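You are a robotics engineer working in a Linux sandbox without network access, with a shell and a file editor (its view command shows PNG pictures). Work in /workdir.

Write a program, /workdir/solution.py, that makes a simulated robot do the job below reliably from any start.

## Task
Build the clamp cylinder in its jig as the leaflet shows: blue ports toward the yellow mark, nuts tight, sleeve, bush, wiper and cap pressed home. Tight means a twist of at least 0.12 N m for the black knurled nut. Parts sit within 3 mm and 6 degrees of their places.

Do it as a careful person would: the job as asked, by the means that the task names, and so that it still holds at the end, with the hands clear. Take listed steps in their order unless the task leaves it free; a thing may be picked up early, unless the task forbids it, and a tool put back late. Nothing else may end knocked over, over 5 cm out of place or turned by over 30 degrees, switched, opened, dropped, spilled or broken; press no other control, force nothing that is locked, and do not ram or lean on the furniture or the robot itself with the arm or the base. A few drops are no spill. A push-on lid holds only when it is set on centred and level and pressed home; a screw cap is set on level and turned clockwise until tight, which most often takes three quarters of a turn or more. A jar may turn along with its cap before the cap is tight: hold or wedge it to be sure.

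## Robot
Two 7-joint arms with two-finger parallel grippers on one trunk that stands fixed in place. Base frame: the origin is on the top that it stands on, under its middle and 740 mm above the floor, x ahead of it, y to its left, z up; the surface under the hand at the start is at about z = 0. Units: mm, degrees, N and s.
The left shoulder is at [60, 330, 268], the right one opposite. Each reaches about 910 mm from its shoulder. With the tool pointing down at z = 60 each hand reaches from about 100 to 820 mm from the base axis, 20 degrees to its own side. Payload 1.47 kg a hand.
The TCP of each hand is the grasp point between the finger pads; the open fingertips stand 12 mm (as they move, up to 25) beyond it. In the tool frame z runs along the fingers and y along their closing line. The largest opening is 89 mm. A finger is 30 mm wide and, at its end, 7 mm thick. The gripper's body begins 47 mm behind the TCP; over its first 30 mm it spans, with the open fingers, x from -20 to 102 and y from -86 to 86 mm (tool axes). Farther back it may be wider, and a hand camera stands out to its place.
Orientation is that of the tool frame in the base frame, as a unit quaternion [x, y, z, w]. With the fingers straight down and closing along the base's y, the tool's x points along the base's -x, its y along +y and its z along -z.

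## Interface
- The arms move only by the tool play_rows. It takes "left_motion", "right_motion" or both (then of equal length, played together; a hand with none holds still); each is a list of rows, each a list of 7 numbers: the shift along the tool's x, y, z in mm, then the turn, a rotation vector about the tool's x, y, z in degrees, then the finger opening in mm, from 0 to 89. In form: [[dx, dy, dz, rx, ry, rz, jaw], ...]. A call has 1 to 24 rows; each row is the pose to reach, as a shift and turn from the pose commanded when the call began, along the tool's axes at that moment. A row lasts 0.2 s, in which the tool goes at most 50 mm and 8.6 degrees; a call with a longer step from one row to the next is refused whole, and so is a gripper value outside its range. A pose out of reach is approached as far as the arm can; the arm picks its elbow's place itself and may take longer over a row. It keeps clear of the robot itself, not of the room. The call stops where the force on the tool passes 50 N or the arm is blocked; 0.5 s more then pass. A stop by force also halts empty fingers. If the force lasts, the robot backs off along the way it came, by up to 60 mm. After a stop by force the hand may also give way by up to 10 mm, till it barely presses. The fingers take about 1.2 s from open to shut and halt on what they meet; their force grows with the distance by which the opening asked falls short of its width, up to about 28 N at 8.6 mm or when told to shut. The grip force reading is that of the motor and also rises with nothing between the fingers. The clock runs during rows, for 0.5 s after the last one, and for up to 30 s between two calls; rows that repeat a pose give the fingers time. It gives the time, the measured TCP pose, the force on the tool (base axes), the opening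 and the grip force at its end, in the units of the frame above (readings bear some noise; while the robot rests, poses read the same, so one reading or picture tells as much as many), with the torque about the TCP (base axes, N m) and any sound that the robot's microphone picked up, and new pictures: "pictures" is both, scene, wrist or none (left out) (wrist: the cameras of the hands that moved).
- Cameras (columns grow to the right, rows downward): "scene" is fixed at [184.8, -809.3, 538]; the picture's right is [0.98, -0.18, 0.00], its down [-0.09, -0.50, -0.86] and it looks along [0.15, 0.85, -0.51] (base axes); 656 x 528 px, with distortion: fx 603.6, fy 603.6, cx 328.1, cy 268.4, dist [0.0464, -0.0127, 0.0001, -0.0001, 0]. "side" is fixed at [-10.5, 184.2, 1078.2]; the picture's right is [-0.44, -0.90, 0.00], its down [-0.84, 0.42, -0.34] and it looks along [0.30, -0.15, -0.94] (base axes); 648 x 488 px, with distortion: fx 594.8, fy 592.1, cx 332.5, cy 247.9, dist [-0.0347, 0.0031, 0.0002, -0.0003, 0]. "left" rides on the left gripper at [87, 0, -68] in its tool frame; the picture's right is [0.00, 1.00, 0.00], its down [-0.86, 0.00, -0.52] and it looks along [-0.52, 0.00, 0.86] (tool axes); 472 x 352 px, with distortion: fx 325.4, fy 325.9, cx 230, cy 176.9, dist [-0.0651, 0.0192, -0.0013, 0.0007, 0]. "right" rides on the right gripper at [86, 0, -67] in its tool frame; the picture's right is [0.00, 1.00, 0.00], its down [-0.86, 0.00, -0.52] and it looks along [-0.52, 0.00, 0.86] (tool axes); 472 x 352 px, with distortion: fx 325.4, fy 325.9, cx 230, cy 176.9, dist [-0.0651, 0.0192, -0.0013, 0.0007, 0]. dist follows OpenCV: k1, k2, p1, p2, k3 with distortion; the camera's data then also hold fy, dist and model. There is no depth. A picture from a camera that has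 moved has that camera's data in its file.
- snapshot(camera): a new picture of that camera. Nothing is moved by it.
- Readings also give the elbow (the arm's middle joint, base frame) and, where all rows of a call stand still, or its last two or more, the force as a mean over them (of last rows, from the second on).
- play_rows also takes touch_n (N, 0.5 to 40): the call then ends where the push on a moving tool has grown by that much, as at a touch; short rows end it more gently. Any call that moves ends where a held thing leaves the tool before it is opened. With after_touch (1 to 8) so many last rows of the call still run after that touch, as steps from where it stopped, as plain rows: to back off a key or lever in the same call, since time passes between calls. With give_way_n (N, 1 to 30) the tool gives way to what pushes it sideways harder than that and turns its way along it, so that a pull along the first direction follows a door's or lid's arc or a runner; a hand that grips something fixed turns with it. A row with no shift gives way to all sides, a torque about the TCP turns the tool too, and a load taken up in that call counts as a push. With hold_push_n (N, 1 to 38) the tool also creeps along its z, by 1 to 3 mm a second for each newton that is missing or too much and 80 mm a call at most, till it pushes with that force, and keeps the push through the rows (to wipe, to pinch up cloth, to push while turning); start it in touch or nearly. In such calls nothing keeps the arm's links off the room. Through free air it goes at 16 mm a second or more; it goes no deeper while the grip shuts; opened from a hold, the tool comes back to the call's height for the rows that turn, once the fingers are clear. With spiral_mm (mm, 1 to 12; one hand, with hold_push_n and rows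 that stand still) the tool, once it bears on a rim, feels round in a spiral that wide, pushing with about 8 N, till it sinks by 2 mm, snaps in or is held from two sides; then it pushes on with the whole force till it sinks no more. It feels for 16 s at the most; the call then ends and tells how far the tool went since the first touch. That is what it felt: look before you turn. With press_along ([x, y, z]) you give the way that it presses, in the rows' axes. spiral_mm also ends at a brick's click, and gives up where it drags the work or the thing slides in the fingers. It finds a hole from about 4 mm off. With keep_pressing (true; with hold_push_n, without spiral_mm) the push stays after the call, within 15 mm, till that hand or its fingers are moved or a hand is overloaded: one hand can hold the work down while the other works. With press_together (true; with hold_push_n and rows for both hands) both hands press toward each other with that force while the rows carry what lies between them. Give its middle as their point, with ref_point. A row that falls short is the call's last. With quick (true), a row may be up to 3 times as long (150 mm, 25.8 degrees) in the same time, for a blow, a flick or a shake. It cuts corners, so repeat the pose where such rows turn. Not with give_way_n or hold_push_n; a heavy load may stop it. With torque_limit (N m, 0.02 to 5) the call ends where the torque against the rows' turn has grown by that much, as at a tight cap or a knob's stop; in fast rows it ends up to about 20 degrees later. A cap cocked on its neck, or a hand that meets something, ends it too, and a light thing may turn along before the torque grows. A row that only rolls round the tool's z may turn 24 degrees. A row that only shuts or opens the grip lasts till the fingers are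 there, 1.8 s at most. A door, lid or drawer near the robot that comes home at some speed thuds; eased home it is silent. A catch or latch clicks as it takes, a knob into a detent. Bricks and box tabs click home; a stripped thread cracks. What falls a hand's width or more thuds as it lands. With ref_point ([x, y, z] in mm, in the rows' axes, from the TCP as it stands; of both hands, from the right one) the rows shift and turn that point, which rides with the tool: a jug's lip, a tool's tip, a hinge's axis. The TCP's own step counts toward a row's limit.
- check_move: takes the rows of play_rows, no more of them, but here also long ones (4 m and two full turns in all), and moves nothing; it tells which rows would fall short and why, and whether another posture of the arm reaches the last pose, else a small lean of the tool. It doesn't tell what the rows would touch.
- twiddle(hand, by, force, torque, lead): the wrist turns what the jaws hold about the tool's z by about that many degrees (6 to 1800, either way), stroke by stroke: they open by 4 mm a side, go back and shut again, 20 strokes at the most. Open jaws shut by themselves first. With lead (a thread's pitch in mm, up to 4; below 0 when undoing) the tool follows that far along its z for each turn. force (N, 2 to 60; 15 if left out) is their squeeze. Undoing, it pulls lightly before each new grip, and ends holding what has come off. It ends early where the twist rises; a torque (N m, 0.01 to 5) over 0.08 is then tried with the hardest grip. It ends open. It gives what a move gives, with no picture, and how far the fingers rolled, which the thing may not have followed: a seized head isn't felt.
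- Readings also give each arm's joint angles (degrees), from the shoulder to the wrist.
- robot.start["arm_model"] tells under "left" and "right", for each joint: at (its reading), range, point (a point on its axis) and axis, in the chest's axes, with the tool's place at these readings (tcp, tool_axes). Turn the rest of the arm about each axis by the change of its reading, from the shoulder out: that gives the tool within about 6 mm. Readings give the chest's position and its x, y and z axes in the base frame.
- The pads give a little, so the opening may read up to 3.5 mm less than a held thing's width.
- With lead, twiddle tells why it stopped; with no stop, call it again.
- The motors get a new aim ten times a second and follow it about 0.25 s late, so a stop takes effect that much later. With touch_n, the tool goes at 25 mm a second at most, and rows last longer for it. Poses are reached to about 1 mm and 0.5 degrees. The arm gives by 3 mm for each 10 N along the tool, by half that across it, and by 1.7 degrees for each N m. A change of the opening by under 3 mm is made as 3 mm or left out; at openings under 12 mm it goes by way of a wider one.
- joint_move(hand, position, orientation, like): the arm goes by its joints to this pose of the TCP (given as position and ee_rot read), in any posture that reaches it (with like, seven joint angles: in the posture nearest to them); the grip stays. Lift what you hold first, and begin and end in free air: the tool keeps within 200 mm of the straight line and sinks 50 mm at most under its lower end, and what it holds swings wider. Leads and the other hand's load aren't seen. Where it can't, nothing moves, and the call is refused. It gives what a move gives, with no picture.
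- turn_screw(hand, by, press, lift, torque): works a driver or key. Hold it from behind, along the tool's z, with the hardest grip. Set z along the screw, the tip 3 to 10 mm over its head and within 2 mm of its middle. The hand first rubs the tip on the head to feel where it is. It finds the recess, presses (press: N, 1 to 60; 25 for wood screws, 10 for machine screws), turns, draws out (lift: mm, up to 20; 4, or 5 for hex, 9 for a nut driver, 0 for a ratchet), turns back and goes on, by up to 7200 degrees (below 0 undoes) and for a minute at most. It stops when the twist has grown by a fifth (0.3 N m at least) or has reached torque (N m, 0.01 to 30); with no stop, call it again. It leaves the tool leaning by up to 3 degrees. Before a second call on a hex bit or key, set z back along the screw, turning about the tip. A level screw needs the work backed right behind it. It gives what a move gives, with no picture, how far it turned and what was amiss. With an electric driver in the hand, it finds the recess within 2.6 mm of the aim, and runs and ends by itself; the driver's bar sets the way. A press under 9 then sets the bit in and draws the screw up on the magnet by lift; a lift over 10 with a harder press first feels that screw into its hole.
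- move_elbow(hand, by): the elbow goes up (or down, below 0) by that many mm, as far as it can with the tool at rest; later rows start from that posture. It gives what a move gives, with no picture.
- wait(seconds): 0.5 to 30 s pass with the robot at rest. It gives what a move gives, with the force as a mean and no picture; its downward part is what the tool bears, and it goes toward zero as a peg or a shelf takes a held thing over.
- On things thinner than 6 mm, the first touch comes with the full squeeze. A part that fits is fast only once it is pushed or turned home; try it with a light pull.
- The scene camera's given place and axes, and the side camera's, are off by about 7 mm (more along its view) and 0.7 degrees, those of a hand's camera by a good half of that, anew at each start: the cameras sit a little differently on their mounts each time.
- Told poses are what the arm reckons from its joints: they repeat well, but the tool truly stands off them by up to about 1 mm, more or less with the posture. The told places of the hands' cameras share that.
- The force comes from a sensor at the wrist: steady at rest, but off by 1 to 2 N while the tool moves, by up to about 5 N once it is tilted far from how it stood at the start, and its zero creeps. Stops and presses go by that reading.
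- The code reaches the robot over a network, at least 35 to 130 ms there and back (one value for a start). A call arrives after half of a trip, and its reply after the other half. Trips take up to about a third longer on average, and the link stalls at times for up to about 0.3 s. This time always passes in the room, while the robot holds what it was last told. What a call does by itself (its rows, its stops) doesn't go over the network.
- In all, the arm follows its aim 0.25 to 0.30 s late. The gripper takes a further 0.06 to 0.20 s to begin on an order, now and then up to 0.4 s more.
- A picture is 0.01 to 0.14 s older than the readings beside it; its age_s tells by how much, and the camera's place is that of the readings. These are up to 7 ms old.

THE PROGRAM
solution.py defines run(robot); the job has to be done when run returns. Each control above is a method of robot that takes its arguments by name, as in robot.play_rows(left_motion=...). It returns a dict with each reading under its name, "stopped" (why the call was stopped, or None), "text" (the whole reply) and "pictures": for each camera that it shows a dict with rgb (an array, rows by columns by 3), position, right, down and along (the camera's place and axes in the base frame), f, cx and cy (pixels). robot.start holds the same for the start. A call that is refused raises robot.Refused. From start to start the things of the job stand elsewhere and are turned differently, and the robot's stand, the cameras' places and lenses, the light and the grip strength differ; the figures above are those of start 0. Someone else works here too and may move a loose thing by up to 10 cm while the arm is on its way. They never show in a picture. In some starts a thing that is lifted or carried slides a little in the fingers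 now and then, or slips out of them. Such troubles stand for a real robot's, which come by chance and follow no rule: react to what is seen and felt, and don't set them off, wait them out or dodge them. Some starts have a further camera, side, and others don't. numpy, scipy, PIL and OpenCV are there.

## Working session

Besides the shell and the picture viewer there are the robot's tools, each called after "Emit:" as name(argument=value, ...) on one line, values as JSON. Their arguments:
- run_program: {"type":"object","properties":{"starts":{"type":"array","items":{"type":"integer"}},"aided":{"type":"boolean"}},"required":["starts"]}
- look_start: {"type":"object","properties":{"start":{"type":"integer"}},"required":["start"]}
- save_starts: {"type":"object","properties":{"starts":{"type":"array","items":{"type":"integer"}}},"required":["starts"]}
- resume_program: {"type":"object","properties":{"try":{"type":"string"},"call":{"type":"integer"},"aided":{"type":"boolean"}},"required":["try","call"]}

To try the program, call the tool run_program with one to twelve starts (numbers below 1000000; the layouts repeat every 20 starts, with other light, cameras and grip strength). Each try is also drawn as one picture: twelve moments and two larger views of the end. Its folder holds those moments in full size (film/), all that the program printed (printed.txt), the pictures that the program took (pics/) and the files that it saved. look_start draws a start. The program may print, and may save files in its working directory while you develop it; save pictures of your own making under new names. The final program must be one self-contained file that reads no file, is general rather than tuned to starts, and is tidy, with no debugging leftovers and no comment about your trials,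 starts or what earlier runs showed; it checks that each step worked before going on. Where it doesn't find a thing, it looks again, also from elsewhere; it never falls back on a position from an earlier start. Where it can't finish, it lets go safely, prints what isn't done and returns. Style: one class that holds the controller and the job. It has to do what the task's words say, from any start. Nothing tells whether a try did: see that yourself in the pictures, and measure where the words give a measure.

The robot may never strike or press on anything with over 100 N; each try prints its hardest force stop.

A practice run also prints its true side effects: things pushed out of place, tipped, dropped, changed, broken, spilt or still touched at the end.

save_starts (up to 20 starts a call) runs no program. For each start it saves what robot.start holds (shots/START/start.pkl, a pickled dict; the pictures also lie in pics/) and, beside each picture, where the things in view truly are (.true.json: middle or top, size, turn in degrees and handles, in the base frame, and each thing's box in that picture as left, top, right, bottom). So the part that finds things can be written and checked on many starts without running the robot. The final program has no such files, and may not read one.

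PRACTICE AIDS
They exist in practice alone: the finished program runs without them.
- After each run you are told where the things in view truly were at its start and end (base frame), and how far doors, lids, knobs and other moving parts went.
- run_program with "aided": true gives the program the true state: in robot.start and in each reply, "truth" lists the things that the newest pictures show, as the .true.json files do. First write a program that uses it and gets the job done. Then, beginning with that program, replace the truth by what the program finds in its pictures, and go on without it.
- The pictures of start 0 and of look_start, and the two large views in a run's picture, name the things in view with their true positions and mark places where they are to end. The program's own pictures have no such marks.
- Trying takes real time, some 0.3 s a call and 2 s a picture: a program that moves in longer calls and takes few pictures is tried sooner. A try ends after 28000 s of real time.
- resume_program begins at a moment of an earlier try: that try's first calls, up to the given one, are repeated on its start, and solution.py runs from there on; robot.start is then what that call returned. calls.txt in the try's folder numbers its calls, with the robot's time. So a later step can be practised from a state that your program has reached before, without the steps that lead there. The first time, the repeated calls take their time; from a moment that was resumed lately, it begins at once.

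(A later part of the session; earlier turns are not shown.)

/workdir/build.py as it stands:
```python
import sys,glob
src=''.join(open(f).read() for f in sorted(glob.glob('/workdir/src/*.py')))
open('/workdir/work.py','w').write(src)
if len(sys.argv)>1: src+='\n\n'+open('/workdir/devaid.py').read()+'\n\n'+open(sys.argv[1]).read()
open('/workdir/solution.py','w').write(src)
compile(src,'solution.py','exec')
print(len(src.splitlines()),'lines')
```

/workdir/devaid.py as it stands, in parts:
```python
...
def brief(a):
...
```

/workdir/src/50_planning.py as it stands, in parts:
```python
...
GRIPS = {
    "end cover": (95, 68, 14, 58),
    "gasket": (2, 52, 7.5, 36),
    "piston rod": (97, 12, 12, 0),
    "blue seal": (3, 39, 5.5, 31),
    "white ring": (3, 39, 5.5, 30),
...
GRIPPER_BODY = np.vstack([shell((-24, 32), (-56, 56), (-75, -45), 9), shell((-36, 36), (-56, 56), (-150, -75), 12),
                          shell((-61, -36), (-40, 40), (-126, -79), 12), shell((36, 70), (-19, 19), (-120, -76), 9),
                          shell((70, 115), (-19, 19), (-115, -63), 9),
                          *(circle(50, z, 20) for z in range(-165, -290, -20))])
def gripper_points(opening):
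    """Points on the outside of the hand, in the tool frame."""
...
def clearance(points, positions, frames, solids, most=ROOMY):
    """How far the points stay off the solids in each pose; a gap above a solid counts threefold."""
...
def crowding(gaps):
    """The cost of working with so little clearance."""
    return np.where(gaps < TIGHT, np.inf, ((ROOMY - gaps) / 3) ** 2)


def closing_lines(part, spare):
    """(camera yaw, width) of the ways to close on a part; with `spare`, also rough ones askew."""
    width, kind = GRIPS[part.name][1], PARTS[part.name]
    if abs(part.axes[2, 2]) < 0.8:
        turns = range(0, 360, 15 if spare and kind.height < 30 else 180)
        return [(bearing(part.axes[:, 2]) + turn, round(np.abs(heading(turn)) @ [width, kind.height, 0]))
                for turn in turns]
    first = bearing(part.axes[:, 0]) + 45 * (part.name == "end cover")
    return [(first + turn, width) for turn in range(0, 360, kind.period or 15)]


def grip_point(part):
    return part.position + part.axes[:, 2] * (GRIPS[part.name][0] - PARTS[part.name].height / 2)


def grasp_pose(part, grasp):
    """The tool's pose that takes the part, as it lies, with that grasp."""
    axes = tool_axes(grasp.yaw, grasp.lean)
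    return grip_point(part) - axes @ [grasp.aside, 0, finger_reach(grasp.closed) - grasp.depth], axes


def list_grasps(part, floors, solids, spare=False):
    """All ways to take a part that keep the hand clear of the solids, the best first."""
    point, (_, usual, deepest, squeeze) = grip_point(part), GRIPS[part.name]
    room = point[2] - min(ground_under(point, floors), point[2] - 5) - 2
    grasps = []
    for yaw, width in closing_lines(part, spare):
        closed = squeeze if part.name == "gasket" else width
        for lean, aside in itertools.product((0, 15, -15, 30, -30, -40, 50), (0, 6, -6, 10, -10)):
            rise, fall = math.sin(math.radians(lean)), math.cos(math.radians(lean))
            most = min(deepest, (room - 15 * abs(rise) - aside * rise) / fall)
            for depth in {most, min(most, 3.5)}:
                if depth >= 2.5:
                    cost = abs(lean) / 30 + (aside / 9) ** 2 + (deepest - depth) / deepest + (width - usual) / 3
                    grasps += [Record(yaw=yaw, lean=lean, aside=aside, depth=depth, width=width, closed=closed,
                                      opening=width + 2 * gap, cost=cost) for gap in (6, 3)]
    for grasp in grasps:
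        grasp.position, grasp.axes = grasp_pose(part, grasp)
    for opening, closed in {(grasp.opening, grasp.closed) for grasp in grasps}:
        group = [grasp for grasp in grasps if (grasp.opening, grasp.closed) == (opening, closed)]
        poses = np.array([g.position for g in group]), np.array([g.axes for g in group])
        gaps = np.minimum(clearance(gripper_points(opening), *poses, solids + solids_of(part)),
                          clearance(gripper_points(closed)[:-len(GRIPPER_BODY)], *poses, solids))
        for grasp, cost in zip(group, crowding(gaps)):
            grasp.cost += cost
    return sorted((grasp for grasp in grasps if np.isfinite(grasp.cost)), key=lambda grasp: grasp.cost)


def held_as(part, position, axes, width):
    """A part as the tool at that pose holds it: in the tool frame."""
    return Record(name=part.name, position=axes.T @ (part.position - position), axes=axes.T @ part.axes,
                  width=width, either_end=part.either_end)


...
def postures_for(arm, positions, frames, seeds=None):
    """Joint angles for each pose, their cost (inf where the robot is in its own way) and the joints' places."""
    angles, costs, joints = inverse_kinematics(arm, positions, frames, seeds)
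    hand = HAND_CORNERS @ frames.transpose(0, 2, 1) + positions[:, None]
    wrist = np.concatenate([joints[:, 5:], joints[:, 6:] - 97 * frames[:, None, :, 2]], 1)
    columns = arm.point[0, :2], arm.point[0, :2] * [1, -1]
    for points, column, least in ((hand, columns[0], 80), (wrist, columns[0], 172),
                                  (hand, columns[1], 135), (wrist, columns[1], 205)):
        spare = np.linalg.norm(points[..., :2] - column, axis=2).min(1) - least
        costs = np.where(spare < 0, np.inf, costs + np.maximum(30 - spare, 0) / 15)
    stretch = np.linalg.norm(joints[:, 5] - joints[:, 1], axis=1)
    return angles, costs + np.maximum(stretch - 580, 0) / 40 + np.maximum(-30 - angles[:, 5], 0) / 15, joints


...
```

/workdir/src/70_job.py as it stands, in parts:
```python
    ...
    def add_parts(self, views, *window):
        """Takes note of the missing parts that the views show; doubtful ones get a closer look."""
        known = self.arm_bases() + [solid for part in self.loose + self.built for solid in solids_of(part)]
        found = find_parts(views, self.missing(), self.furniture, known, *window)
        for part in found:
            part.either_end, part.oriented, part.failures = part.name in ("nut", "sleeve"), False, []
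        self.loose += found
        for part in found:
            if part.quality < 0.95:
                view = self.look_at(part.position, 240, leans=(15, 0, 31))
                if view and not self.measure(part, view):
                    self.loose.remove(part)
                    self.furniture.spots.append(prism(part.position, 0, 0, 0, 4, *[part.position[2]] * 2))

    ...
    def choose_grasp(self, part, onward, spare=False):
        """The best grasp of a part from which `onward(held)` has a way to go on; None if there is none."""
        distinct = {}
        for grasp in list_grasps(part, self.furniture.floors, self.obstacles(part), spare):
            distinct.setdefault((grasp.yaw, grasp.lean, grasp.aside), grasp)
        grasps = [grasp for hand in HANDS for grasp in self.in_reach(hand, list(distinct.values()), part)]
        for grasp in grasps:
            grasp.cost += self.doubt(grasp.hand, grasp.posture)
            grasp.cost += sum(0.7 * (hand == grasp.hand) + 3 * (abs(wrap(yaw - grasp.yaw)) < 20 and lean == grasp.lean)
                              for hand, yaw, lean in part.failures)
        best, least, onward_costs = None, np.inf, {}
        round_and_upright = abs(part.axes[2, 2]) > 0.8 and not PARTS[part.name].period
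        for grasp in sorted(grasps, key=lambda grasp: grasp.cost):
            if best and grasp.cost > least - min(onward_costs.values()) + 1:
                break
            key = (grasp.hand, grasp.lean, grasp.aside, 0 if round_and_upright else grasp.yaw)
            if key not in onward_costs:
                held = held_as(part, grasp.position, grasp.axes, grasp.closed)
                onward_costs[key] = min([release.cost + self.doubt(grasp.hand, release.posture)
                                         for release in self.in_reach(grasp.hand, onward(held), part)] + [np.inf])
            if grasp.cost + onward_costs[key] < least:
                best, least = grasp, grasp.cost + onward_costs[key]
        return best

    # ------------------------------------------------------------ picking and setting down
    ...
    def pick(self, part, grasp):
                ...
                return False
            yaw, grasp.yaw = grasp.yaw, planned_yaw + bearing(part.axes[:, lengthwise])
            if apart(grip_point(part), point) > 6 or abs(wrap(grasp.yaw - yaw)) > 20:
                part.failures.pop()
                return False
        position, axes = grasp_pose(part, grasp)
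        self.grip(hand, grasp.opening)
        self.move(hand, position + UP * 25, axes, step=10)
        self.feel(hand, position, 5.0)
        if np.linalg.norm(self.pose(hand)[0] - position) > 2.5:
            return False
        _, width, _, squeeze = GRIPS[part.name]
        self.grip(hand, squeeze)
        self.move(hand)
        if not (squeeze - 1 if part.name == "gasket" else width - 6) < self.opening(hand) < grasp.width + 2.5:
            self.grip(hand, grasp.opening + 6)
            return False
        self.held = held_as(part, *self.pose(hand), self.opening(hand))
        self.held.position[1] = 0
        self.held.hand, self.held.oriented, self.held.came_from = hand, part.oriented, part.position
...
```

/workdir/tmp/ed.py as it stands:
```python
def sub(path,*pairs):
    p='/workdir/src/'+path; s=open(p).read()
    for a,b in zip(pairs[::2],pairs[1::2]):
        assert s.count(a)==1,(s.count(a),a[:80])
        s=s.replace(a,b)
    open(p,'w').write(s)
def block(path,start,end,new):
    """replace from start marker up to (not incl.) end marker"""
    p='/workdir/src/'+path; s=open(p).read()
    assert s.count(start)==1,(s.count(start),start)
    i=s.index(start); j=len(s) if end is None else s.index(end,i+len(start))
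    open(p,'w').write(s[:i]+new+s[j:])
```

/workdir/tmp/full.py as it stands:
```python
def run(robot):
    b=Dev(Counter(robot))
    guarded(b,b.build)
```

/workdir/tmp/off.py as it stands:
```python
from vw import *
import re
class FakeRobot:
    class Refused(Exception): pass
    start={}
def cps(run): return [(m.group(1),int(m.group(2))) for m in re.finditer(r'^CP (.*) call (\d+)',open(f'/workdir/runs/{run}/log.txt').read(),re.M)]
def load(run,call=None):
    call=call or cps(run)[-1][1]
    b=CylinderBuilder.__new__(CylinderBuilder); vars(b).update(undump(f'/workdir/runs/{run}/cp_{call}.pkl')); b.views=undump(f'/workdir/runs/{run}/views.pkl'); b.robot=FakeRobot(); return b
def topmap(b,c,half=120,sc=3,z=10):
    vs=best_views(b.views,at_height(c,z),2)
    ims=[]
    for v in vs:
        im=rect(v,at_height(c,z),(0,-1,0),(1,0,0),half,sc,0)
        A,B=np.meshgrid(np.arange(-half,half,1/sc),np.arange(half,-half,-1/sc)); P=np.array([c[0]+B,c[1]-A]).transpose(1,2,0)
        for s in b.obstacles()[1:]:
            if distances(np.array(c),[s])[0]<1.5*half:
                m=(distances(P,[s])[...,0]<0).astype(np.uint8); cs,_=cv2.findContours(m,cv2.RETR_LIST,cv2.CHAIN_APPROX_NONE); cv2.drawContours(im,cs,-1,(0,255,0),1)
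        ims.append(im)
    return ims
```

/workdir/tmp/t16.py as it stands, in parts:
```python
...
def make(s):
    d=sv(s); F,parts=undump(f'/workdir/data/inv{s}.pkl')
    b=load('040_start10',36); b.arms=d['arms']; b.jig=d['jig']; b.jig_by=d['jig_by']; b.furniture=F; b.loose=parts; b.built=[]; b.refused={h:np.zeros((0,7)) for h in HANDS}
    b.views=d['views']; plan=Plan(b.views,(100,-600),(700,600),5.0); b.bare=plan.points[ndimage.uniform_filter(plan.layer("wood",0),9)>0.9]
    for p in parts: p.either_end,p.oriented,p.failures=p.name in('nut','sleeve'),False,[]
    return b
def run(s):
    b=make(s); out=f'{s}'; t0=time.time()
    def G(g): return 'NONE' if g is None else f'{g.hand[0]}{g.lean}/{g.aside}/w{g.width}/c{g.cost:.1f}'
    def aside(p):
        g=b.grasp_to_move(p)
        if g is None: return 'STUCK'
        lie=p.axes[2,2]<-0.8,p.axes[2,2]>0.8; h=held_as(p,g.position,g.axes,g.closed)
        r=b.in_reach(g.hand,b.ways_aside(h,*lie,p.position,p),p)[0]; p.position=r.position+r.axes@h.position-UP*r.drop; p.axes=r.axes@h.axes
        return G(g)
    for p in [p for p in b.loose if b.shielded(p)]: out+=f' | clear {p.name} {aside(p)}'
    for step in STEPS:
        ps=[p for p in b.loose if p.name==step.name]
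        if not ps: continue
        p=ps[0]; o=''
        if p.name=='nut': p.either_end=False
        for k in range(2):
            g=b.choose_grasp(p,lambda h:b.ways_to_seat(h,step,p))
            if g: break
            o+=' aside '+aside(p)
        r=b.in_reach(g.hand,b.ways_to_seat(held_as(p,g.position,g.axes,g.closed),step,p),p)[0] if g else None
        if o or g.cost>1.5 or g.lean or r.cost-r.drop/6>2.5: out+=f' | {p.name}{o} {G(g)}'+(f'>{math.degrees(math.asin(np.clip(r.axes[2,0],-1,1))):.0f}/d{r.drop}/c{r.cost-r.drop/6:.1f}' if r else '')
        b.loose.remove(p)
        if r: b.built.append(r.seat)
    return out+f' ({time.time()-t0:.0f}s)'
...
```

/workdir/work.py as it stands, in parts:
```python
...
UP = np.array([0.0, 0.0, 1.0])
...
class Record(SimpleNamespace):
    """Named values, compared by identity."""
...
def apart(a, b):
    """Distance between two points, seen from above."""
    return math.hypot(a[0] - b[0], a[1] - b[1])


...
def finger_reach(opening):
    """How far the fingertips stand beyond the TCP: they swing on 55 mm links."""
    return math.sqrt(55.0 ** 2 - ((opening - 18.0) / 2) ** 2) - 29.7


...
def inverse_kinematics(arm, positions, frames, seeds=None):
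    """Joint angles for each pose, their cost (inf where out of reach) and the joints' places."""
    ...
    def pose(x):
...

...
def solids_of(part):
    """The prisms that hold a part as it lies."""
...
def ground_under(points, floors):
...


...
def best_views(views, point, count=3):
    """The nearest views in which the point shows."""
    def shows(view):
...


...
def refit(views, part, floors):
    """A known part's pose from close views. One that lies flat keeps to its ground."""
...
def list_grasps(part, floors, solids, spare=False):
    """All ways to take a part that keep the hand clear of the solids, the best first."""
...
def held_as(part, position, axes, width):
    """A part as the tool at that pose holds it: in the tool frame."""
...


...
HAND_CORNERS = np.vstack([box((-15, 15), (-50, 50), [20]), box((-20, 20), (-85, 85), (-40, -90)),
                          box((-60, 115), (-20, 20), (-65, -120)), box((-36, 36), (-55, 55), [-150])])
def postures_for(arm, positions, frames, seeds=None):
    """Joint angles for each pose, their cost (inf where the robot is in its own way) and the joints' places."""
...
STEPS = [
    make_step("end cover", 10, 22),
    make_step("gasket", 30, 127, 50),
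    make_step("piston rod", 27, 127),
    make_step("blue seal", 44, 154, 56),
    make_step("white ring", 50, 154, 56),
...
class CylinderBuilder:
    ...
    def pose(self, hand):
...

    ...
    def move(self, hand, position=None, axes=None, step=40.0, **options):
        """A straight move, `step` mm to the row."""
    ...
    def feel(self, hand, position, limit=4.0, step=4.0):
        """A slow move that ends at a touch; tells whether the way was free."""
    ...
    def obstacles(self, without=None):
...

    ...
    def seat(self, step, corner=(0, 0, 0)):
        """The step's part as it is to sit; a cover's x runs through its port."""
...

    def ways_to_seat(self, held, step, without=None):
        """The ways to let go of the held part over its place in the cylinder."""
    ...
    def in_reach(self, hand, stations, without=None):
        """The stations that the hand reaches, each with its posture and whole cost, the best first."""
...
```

View /workdir/tmp/a.png

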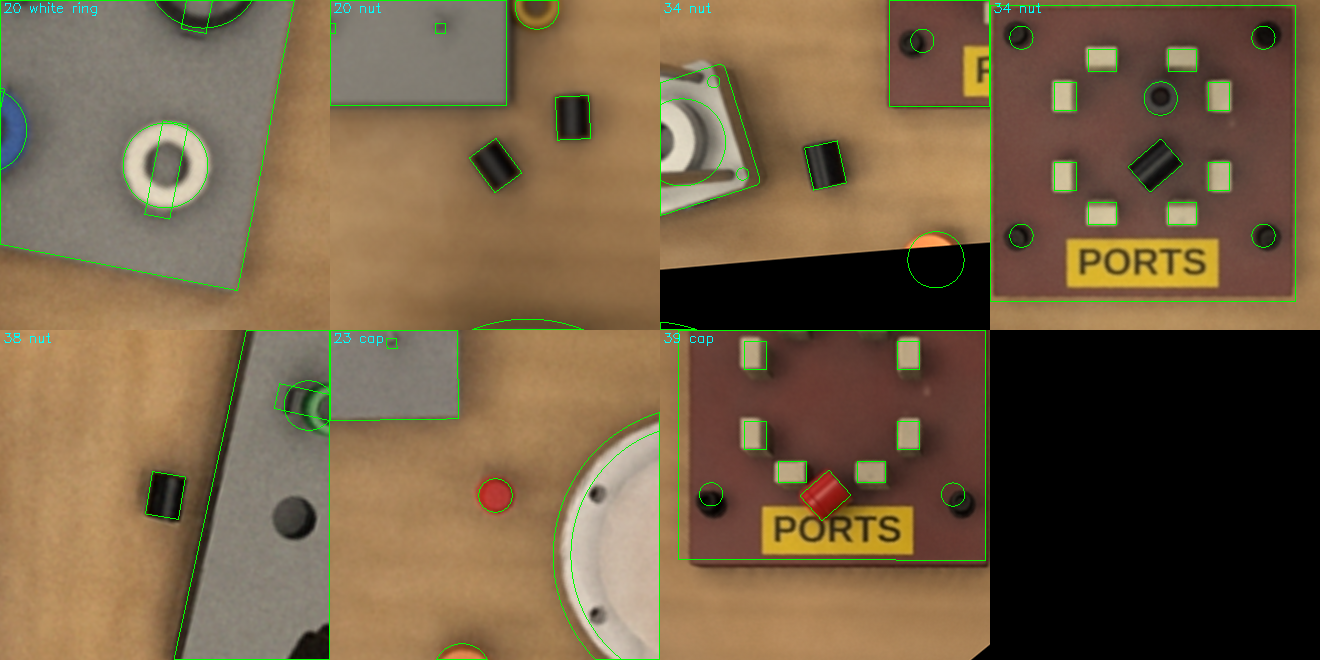

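```bash
cd /workdir/tmp && cat > t18.py <<'EOF'
from t16 import *
b=make(20)
for st in STEPS[:4]:
    b.built.append(b.seat(st)); b.loose.remove([p for p in b.loose if p.name==st.name][0])
p=[p for p in b.loose if p.name=='white ring'][0]
G=list_grasps(p,b.furniture.floors,b.obstacles(p)); R=b.in_reach('left',G,p); print([brief(g) for g in R[:4]])
h=held_as(p,R[0].position,R[0].axes,R[0].closed); print(h.position,len(b.ways_to_seat(h,STEPS[4],p)))
for s,name,near in ((23,'cap',(87,-236)),(20,'nut',(198,-315))):
    b=make(s); p=min(b.loose,key=lambda p:apart(p.position,near))
    G=list_grasps(p,b.furniture.floors,b.obstacles(p),True); P=np.array([g.position for g in G]);F=np.array([g.axes for g in G]); arm=b.arms['right']
    a,c,j=inverse_kinematics(arm,P,F); a2,c2,_=postures_for(arm,P,F)
    seen=set()
    for g,ai,ci,c2i,ji in zip(G,a,c,c2,j):
        if (round(g.yaw),g.lean) in seen: continue
        seen.add((round(g.yaw),g.lean))
        if len(seen)<14: print(s,brief(g),ai.round(),round(ci,1),round(c2i,1),'hand',np.linalg.norm((HAND_CORNERS@g.axes.T+g.position)[:,:2]-arm.point[0,:2],axis=1).min().round(),'wr',np.linalg.norm(ji[5:,:2]-arm.point[0,:2],axis=1).round())
EOF
python3 t18.py
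```

```text
['grasp(left yaw180 lean-15 aside0 d5.5 o51 c0.9)', 'grasp(left yaw165 lean-15 aside0 d5.5 o51 c1.0)', 'grasp(left yaw195 lean-15 aside0 d5.5 o51 c1.1)', 'grasp(left yaw180 lean-15 aside0 d3.5 o51 c1.2)']
[ 0.   -0.   18.81] 0
23 grasp( yaw255 lean-15 aside0 d5.0 o28 c0.7) [ 74. -58.  -0. 178.  -0.  63.  -1.] inf inf hand 65.0 wr [114. 185.]
23 grasp( yaw240 lean-15 aside-6 d3.5 o28 c1.2) [ 68. -53.   1. 178.   3.  59.   6.] inf inf hand 65.0 wr [123. 192.]
23 grasp( yaw270 lean-15 aside-6 d3.5 o28 c1.2) [ 81. -53.  -1. 178.  -4.  59.  -7.] inf inf hand 65.0 wr [122. 191.]
23 grasp( yaw240 lean-30 aside6 d5.0 o28 c1.4) [ 67. -21.  -0. 176.   4.  55.   4.] 1.8 inf hand 81.0 wr [159. 176.]
23 grasp( yaw255 lean-30 aside6 d5.0 o28 c1.4) [ 74. -21.   0. 176.  -0.  55.  -0.] 1.7 inf hand 85.0 wr [160. 178.]
23 grasp( yaw270 lean-30 aside6 d5.0 o28 c1.5) [ 82. -21.   0. 176.  -5.  55.  -4.] 1.8 inf hand 79.0 wr [158. 176.]
23 grasp( yaw45 lean50 aside-6 d3.0 o28 c2.5) [  47.    5.    8.  160.    8.   65. -172.] inf inf hand 74.0 wr [243. 219.]
23 grasp( yaw60 lean50 aside-6 d3.0 o28 c2.5) [  53.    6.   11.  158.    3.   66. -172.] inf inf hand 84.0 wr [249. 224.]
23 grasp( yaw75 lean50 aside-6 d3.0 o28 c2.5) [ 88.   6. -13. 158.   1.  66. 172.] inf inf hand 89.0 wr [251. 226.]
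23 grasp( yaw225 lean-30 aside6 d5.0 o22 c2.5) [ 59. -22.  -0. 177.   8.  55.   7.] 2.0 inf hand 68.0 wr [153. 172.]
23 grasp( yaw285 lean-30 aside6 d3.5 o22 c2.6) [ 90. -23.   0. 177.  -9.  55.  -8.] 2.0 inf hand 67.0 wr [153. 172.]
23 grasp( yaw315 lean-40 aside6 d4.0 o22 c2.9) [110. -13.   0. 173. -18.  58. -10.] 1.3 inf hand 48.0 wr [174. 175.]
23 grasp( yaw30 lean50 aside-6 d3.0 o28 c3.2) [  40.    3.    5.  162.   13.   64. -172.] inf inf hand 62.0 wr [233. 210.]
20 grasp( yaw217 lean0 aside0 d4.6 o22 c1.2) [   6. -113.   -1.  178.   -1.  100.  -31.] inf inf hand 78.0 wr [13. 86.]
20 grasp( yaw217 lean-15 aside10 d3.5 o28 c2.2) [ 14. -37.  -1. 178.  -9.  48. -17.] inf inf hand 90.0 wr [141. 202.]
20 grasp( yaw202 lean0 aside0 d4.6 o27 c2.9) [   6. -113.   -0.  178.   -0.  100.  -16.] inf inf hand 75.0 wr [13. 86.]
20 grasp( yaw127 lean0 aside6 d4.6 o26 c3.1) [   9. -113.    1.  178.    1.  101.   62.] inf inf hand 56.0 wr [13. 85.]
20 grasp( yaw307 lean0 aside-6 d4.6 o26 c3.1) [   7. -113.   -2.  178.   -2.  101. -119.] inf inf hand 56.0 wr [13. 85.]
20 grasp( yaw142 lean0 aside6 d4.6 o35 c3.5) [   8. -113.    1.  178.    1.  101.   46.] inf inf hand 71.0 wr [13. 85.]
20 grasp( yaw322 lean0 aside-6 d4.6 o35 c3.5) [   6. -113.   -2.  178.   -2.  101. -135.] inf inf hand 71.0 wr [13. 85.]
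20 grasp( yaw172 lean0 aside6 d4.6 o37 c3.7) [   7. -113.    0.  178.    0.  102.   15.] inf inf hand 70.0 wr [13. 84.]
20 grasp( yaw157 lean0 aside0 d4.6 o31 c4.0) [   7. -113.    1.  178.    1.  100.   29.] inf inf hand 77.0 wr [13. 86.]
20 grasp( yaw187 lean0 aside6 d4.6 o30 c4.2) [   6. -113.   -0.  178.   -0.  102.   -1.] inf inf hand 75.0 wr [13. 84.]
20 grasp( yaw127 lean-15 aside10 d3.5 o26 c4.5) [ -9. -47.   4. 178.  18.  52.  34.] inf inf hand 67.0 wr [130. 204.]
20 grasp( yaw307 lean15 aside-10 d3.5 o26 c4.5) [  -5.  -48.   -5.  178.    8.   51. -141.] inf inf hand 67.0 wr [130. 204.]
20 grasp( yaw52 lean15 aside-10 d3.5 o27 c4.6) [ 13. -42.   7. 178.  -5.  48. 149.] inf inf hand 79.0 wr [137. 205.]
```

```bash
cd /workdir/tmp && python3 - <<'EOF'
import pickle,numpy as np
rows=pickle.load(open('jm.pkl','rb'))
np.set_printoptions(precision=0,suppress=True,linewidth=200)
E=np.array([r[6] for r in rows]); ok=np.array([r[0] for r in rows]); A=np.array([r[4] for r in rows])
dev=np.array([np.abs(r[5]-r[4]).max() for r in rows]); good=ok&(dev<15)
m=(E[:,5]>130)&(E[:,6]>205)&(A[:,5]>-50)
print('J4',[(lo,int((good&m&(A[:,3]>=lo)&(A[:,3]<lo+4)).sum()),int((m&(A[:,3]>=lo)&(A[:,3]<lo+4)).sum())) for lo in range(150,180,4)])
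print(sorted((int(e[0]),int(e[1]),int(a[3]),int(g)) for e,a,g in zip(E[m],A[m],good[m]) if e[0]<85 or e[1]<165))
EOF
```

```text
J4 [(150, 15, 15), (154, 20, 22), (158, 36, 37), (162, 36, 38), (166, 28, 38), (170, 12, 28), (174, 15, 24), (178, 0, 0)]
[(3, 39, 176, 0), (4, 109, 171, 0), (7, 120, 173, 0), (7, 121, 173, 0), (10, 119, 171, 0), (10, 120, 174, 0), (11, 135, 173, 0), (16, 101, 171, 0), (17, 141, 167, 0), (19, 108, 174, 0), (21, 148, 168, 0), (25, 146, 168, 0), (26, 100, 176, 0), (26, 144, 174, 0), (28, 155, 166, 0), (35, 159, 166, 0), (35, 162, 166, 0), (36, 135, 171, 0), (39, 114, 176, 0), (44, 161, 166, 0), (45, 135, 173, 0), (45, 141, 176, 0), (47, 154, 170, 0), (47, 195, 156, 0), (48, 160, 170, 0), (49, 155, 169, 0), (49, 158, 166, 0), (50, 153, 173, 0), (50, 174, 172, 0), (51, 141, 173, 0), (52, 144, 171, 0), (52, 174, 165, 1), (53, 133, 175, 0), (53, 147, 173, 0), (55, 198, 160, 1), (56, 163, 170, 0), (56, 189, 159, 0), (57, 137, 177, 1), (57, 182, 162, 0), (58, 189, 159, 1), (58, 195, 162, 1), (58, 199, 157, 0), (59, 156, 166, 0), (61, 152, 172, 1), (62, 182, 164, 1), (64, 189, 162, 0), (65, 134, 177, 0), (68, 190, 163, 1), (70, 213, 159, 1), (72, 142, 176, 1), (73, 187, 166, 1), (73, 196, 167, 1), (74, 142, 176, 1), (75, 184, 165, 1), (75, 199, 161, 1), (76, 145, 177, 1), (77, 166, 174, 1), (77, 187, 159, 1), (79, 156, 172, 1), (79, 165, 174, 1), (79, 202, 160, 1), (79, 206, 159, 1), (81, 194, 166, 1), (82, 160, 171, 1), (83, 223, 154, 1), (84, 197, 165, 1), (84, 216, 156, 1), (99, 157, 176, 1), (126, 162, 175, 1), (150, 163, 175, 1), (153, 161, 175, 1), (167, 158, 176, 1), (254, 164, 175, 1)]
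```

```bash
cd /workdir/tmp && python3 - <<'EOF'
from ed import *
sub('50_planning.py',
'''    for points, column, least in ((hand, columns[0], 80), (wrist, columns[0], 172),
                                  (hand, columns[1], 135), (wrist, columns[1], 205)):
''','''    for points, column, least in ((hand, columns[0], 72), (hand, columns[1], 135), (wrist, columns[1], 205)):
''',
'''        turns = range(0, 360, 15 if spare and kind.height < 30 else 180)
''','''        turns = range(0, 360, 10 if spare and kind.height < 30 else 180)
''')
block('50_planning.py','def list_grasps(','def held_as','''def list_grasps(part, floors, solids, spare=False):
    """All ways to take a part that keep the hand clear of the solids, the best first."""
    point, (_, usual, deepest, squeeze) = grip_point(part), GRIPS[part.name]
    height = point[2] - ground_under(point, floors)
    flat = height < 5  # the fingertips have to go right down to the ground
    asides = (0, 6, -6, 10, -10) + (13, -13) * spare
    grasps = []
    for yaw, width in closing_lines(part, spare):
        closed = squeeze if part.name == "gasket" else width
        for lean, aside in itertools.product([0] if flat else (0, 15, -15, 30, -30, -40, 50), asides):
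            rise, fall = math.sin(math.radians(lean)), math.cos(math.radians(lean))
            most = min(deepest, (height - 2 - 15 * abs(rise) - aside * rise) / fall)
            cost = abs(lean) / 30 + (aside / 9) ** 2 + (width - usual) / 3
            grasps += [Record(yaw=yaw, lean=lean, aside=aside, depth=depth, width=width, closed=closed, flat=flat,
                              opening=width + 2 * gap, cost=cost + (deepest - depth) / deepest)
                       for depth in {most, min(most, 3.5)} if flat or depth >= 2.5 for gap in (6, 3)]
    for grasp in grasps:
        grasp.position, grasp.axes = grasp_pose(part, grasp)
    for opening, closed in {(grasp.opening, grasp.closed) for grasp in grasps}:
        group = [grasp for grasp in grasps if (grasp.opening, grasp.closed) == (opening, closed)]
        poses = np.array([g.position for g in group]), np.array([g.axes for g in group])
        gaps = np.minimum(clearance(gripper_points(opening), *poses, solids + solids_of(part) * (closed == usual)),
                          clearance(gripper_points(closed)[:-len(GRIPPER_BODY)], *poses, solids))
        for grasp, cost in zip(group, crowding(gaps)):
            grasp.cost += cost
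    return sorted((grasp for grasp in grasps if np.isfinite(grasp.cost)), key=lambda grasp: grasp.cost)


''')
sub('50_planning.py','solids + solids_of(part) * (closed == usual))','solids + solids_of(part))')
sub('70_job.py',
'''        self.feel(hand, position, 5.0)
        if np.linalg.norm(self.pose(hand)[0] - position) > 2.5:
            return False
''','''        swing = finger_reach(grasp.closed) - finger_reach(grasp.opening)
        self.feel(hand, position - UP * grasp.flat * (swing + 4), 3.0 if grasp.flat else 5.0)
        if self.pose(hand)[0][2] - position[2] > (0 if grasp.flat else 2.5):
            return False
        if grasp.flat:
            self.move(hand, self.pose(hand)[0] + UP * (0.3 + swing / 2))
''',
'''            part.either_end, part.oriented, part.failures = part.name in ("nut", "sleeve"), False, []
''','''            part.either_end, part.oriented, part.failures = part.name in ("nut", "sleeve"), False, []
            settled = refit(best_views(views, part.position), part, self.furniture.floors)
            if settled.match > part.match - 0.15:
                part.position, part.axes = settled.position, settled.axes
''')
s=open('t16.py').read()
s=s.replace("    return b\n","""    for p in parts:
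        st=refit(best_views(b.views,p.position),p,F.floors)
        if st.match>p.match-0.15: p.position,p.axes=st.position,st.axes
    return b
""",1).replace("if o or g.cost>1.5 or g.lean or r.cost-r.drop/6>2.5","if o or g.cost>3.5 or r.cost-r.drop/6>3")
open('t16.py','w').write(s)
EOF
cd ..; python3 build.py tmp/full.py; cd tmp; OMP_NUM_THREADS=1 OPENBLAS_NUM_THREADS=1 timeout 570 python3 t16.py
```

```text
2019 lines
20 | piston rod aside l30/-6/w12/c2.5 l0/0/w12/c0.0>90/d0/c0.7 | sleeve r-30/10/w20/c5.7>-30/d52/c0.4 | nut r30/-10/w16/c7.2>-60/d2/c2.8 | nut r-40/10/w16/c3.9>49/d2/c3.2 (36s)
21 | clear nut l-30/10/w16/c3.0 | white ring aside l-15/10/w39/c2.6 r0/0/w39/c0.8>0/d34/c0.5 (47s)
22 | clear cap r0/-6/w16/c0.4 | nut r-30/10/w16/c4.1>58/d2/c2.2 (42s)
23 | white ring aside l-30/13/w39/c3.3 l0/0/w39/c1.2>0/d34/c1.1 | nut aside l0/-6/w20/c2.0 l0/6/w16/c0.6>-90/d2/c1.0 | cap r-30/6/w16/c4.4>-30/d0/c1.8 (44s)
24 | clear nut l0/-10/w22/c3.4 | blue seal aside l-30/13/w39/c3.5 r0/0/w39/c0.8>-0/d40/c0.5 | white ring aside l-30/13/w39/c3.3 r0/0/w39/c0.8>0/d34/c0.5 | nut r-30/10/w16/c3.6>-30/d2/c0.1 (56s)
25 | clear nut r0/6/w16/c0.5 | white ring aside l-30/13/w39/c3.5 l0/0/w39/c0.8>-0/d34/c0.5 | nut aside l0/0/w20/c1.4 l0/-6/w16/c0.7>89/d2/c0.4 | nut aside l0/10/w20/c2.8 l0/-6/w16/c0.7>90/d2/c0.7 (61s)
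26 | clear nut r0/0/w16/c0.5 (41s)
27 | clear nut l0/0/w20/c1.7 (38s)
28 | clear nut l0/0/w16/c1.1 | blue seal aside l0/-6/w39/c2.7 l0/0/w39/c0.8>-0/d40/c0.5 | white ring aside l-30/13/w39/c3.6 l0/0/w39/c0.8>-0/d34/c0.5 (62s)
29 | clear nut r0/0/w16/c0.1 | nut aside l-15/6/w16/c2.6 l0/-6/w16/c0.6>90/d2/c0.6 | nut l50/-10/w16/c6.2>-40/d2/c2.0 (43s)
30 | clear nut l0/10/w19/c3.1 (40s)
31 | nut r-40/10/w16/c4.9>51/d2/c1.2 (36s)
32 | clear cap l0/0/w16/c0.0 | clear nut r0/-6/w20/c1.9 | blue seal aside r-15/6/w39/c2.1 l0/0/w39/c0.8>-0/d40/c0.5 | barrel aside r-30/0/w47/c1.2 l0/0/w47/c0.0>0/d8/c0.4 (60s)
33 | blue seal aside l-30/13/w39/c3.1 l0/0/w39/c0.8>0/d40/c0.5 | white ring aside l-30/13/w39/c3.4 l0/0/w39/c0.8>-0/d34/c0.5 | nut aside l0/6/w16/c0.6 l0/-6/w16/c0.6>90/d2/c0.7 (57s)
34 | clear nut l-30/10/w20/c4.7 | clear nut l-40/13/w20/c7.1 | clear nut l0/10/w16/c2.3 | white ring aside l-15/10/w39/c2.3 l0/0/w39/c0.8>0/d34/c0.6 (60s)
35 (37s)
36 (38s)
37 | nut aside r0/6/w16/c0.8 l0/-6/w16/c0.6>90/d2/c0.5 | nut aside l0/10/w25/c4.4 l0/6/w16/c0.6>-90/d2/c1.0 (39s)
38 | clear nut l0/-6/w20/c2.4 | nut aside r50/-13/w22/c10.0 r0/-6/w16/c0.6>82/d2/c0.6 | nut aside r0/0/w16/c0.3 l-30/10/w16/c2.7>60/d2/c3.6 | wiper r50/-10/w23/c5.3>50/d4/c0.4 (52s)
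39 | clear cap l0/13/w24/c5.7 | white ring aside l-15/10/w39/c2.4 l0/0/w39/c0.8>0/d34/c0.5 | nut l30/-10/w16/c4.2>-61/d2/c2.7 (39s)
```

```bash
cd /workdir; ls; wc -l src/*.py; ls runs | tail -20; ls tmp
```

```text
__pycache__
build.py
data
devaid.py
devlib.py
pics
runs
shots
solution.py
src
start0
tmp
work.py
   34 src/10_head.py
  106 src/20_geometry.py
  207 src/30_camera.py
   32 src/35_fit.py
   96 src/40_jig.py
  377 src/45_parts.py
  232 src/50_planning.py
  288 src/60_class.py
  524 src/70_job.py
 1896 total
038_start28
038_start29
039_start30
039_start31
039_start32
039_start33
039_start34
039_start35
039_start36
039_start37
039_start38
039_start39
040_start10
040_start15
040_start16
040_start17
041_start10
041_start15
041_start16
041_start17
a.png
a.py
b.png
beside.py
cal.py
cal0.pkl
cal2.py
carry.py
crop.py
dv.py
e1.py
e2.py
e3.py
ed.py
exp.py
fcal.py
full.py
geo.py
jm.pkl
last.sh
lg.sh
lying.py
m0.png
m1.png
m2.png
m3.png
m4.png
m5.png
m6.png
m7.png
m8.png
m9.png
mont.py
off.py
recal.py
rect.py
rep.py
t1.py
t10.py
t11.py
t12.py
t13.py
t14.py
t15.py
t16.py
t17.py
t18.py
t2.py
t3.py
t4.py
t5.py
t6.py
t7.py
t8.py
t9.py
tab.py
top0.png
top1.png
vis.py
vw.py
```

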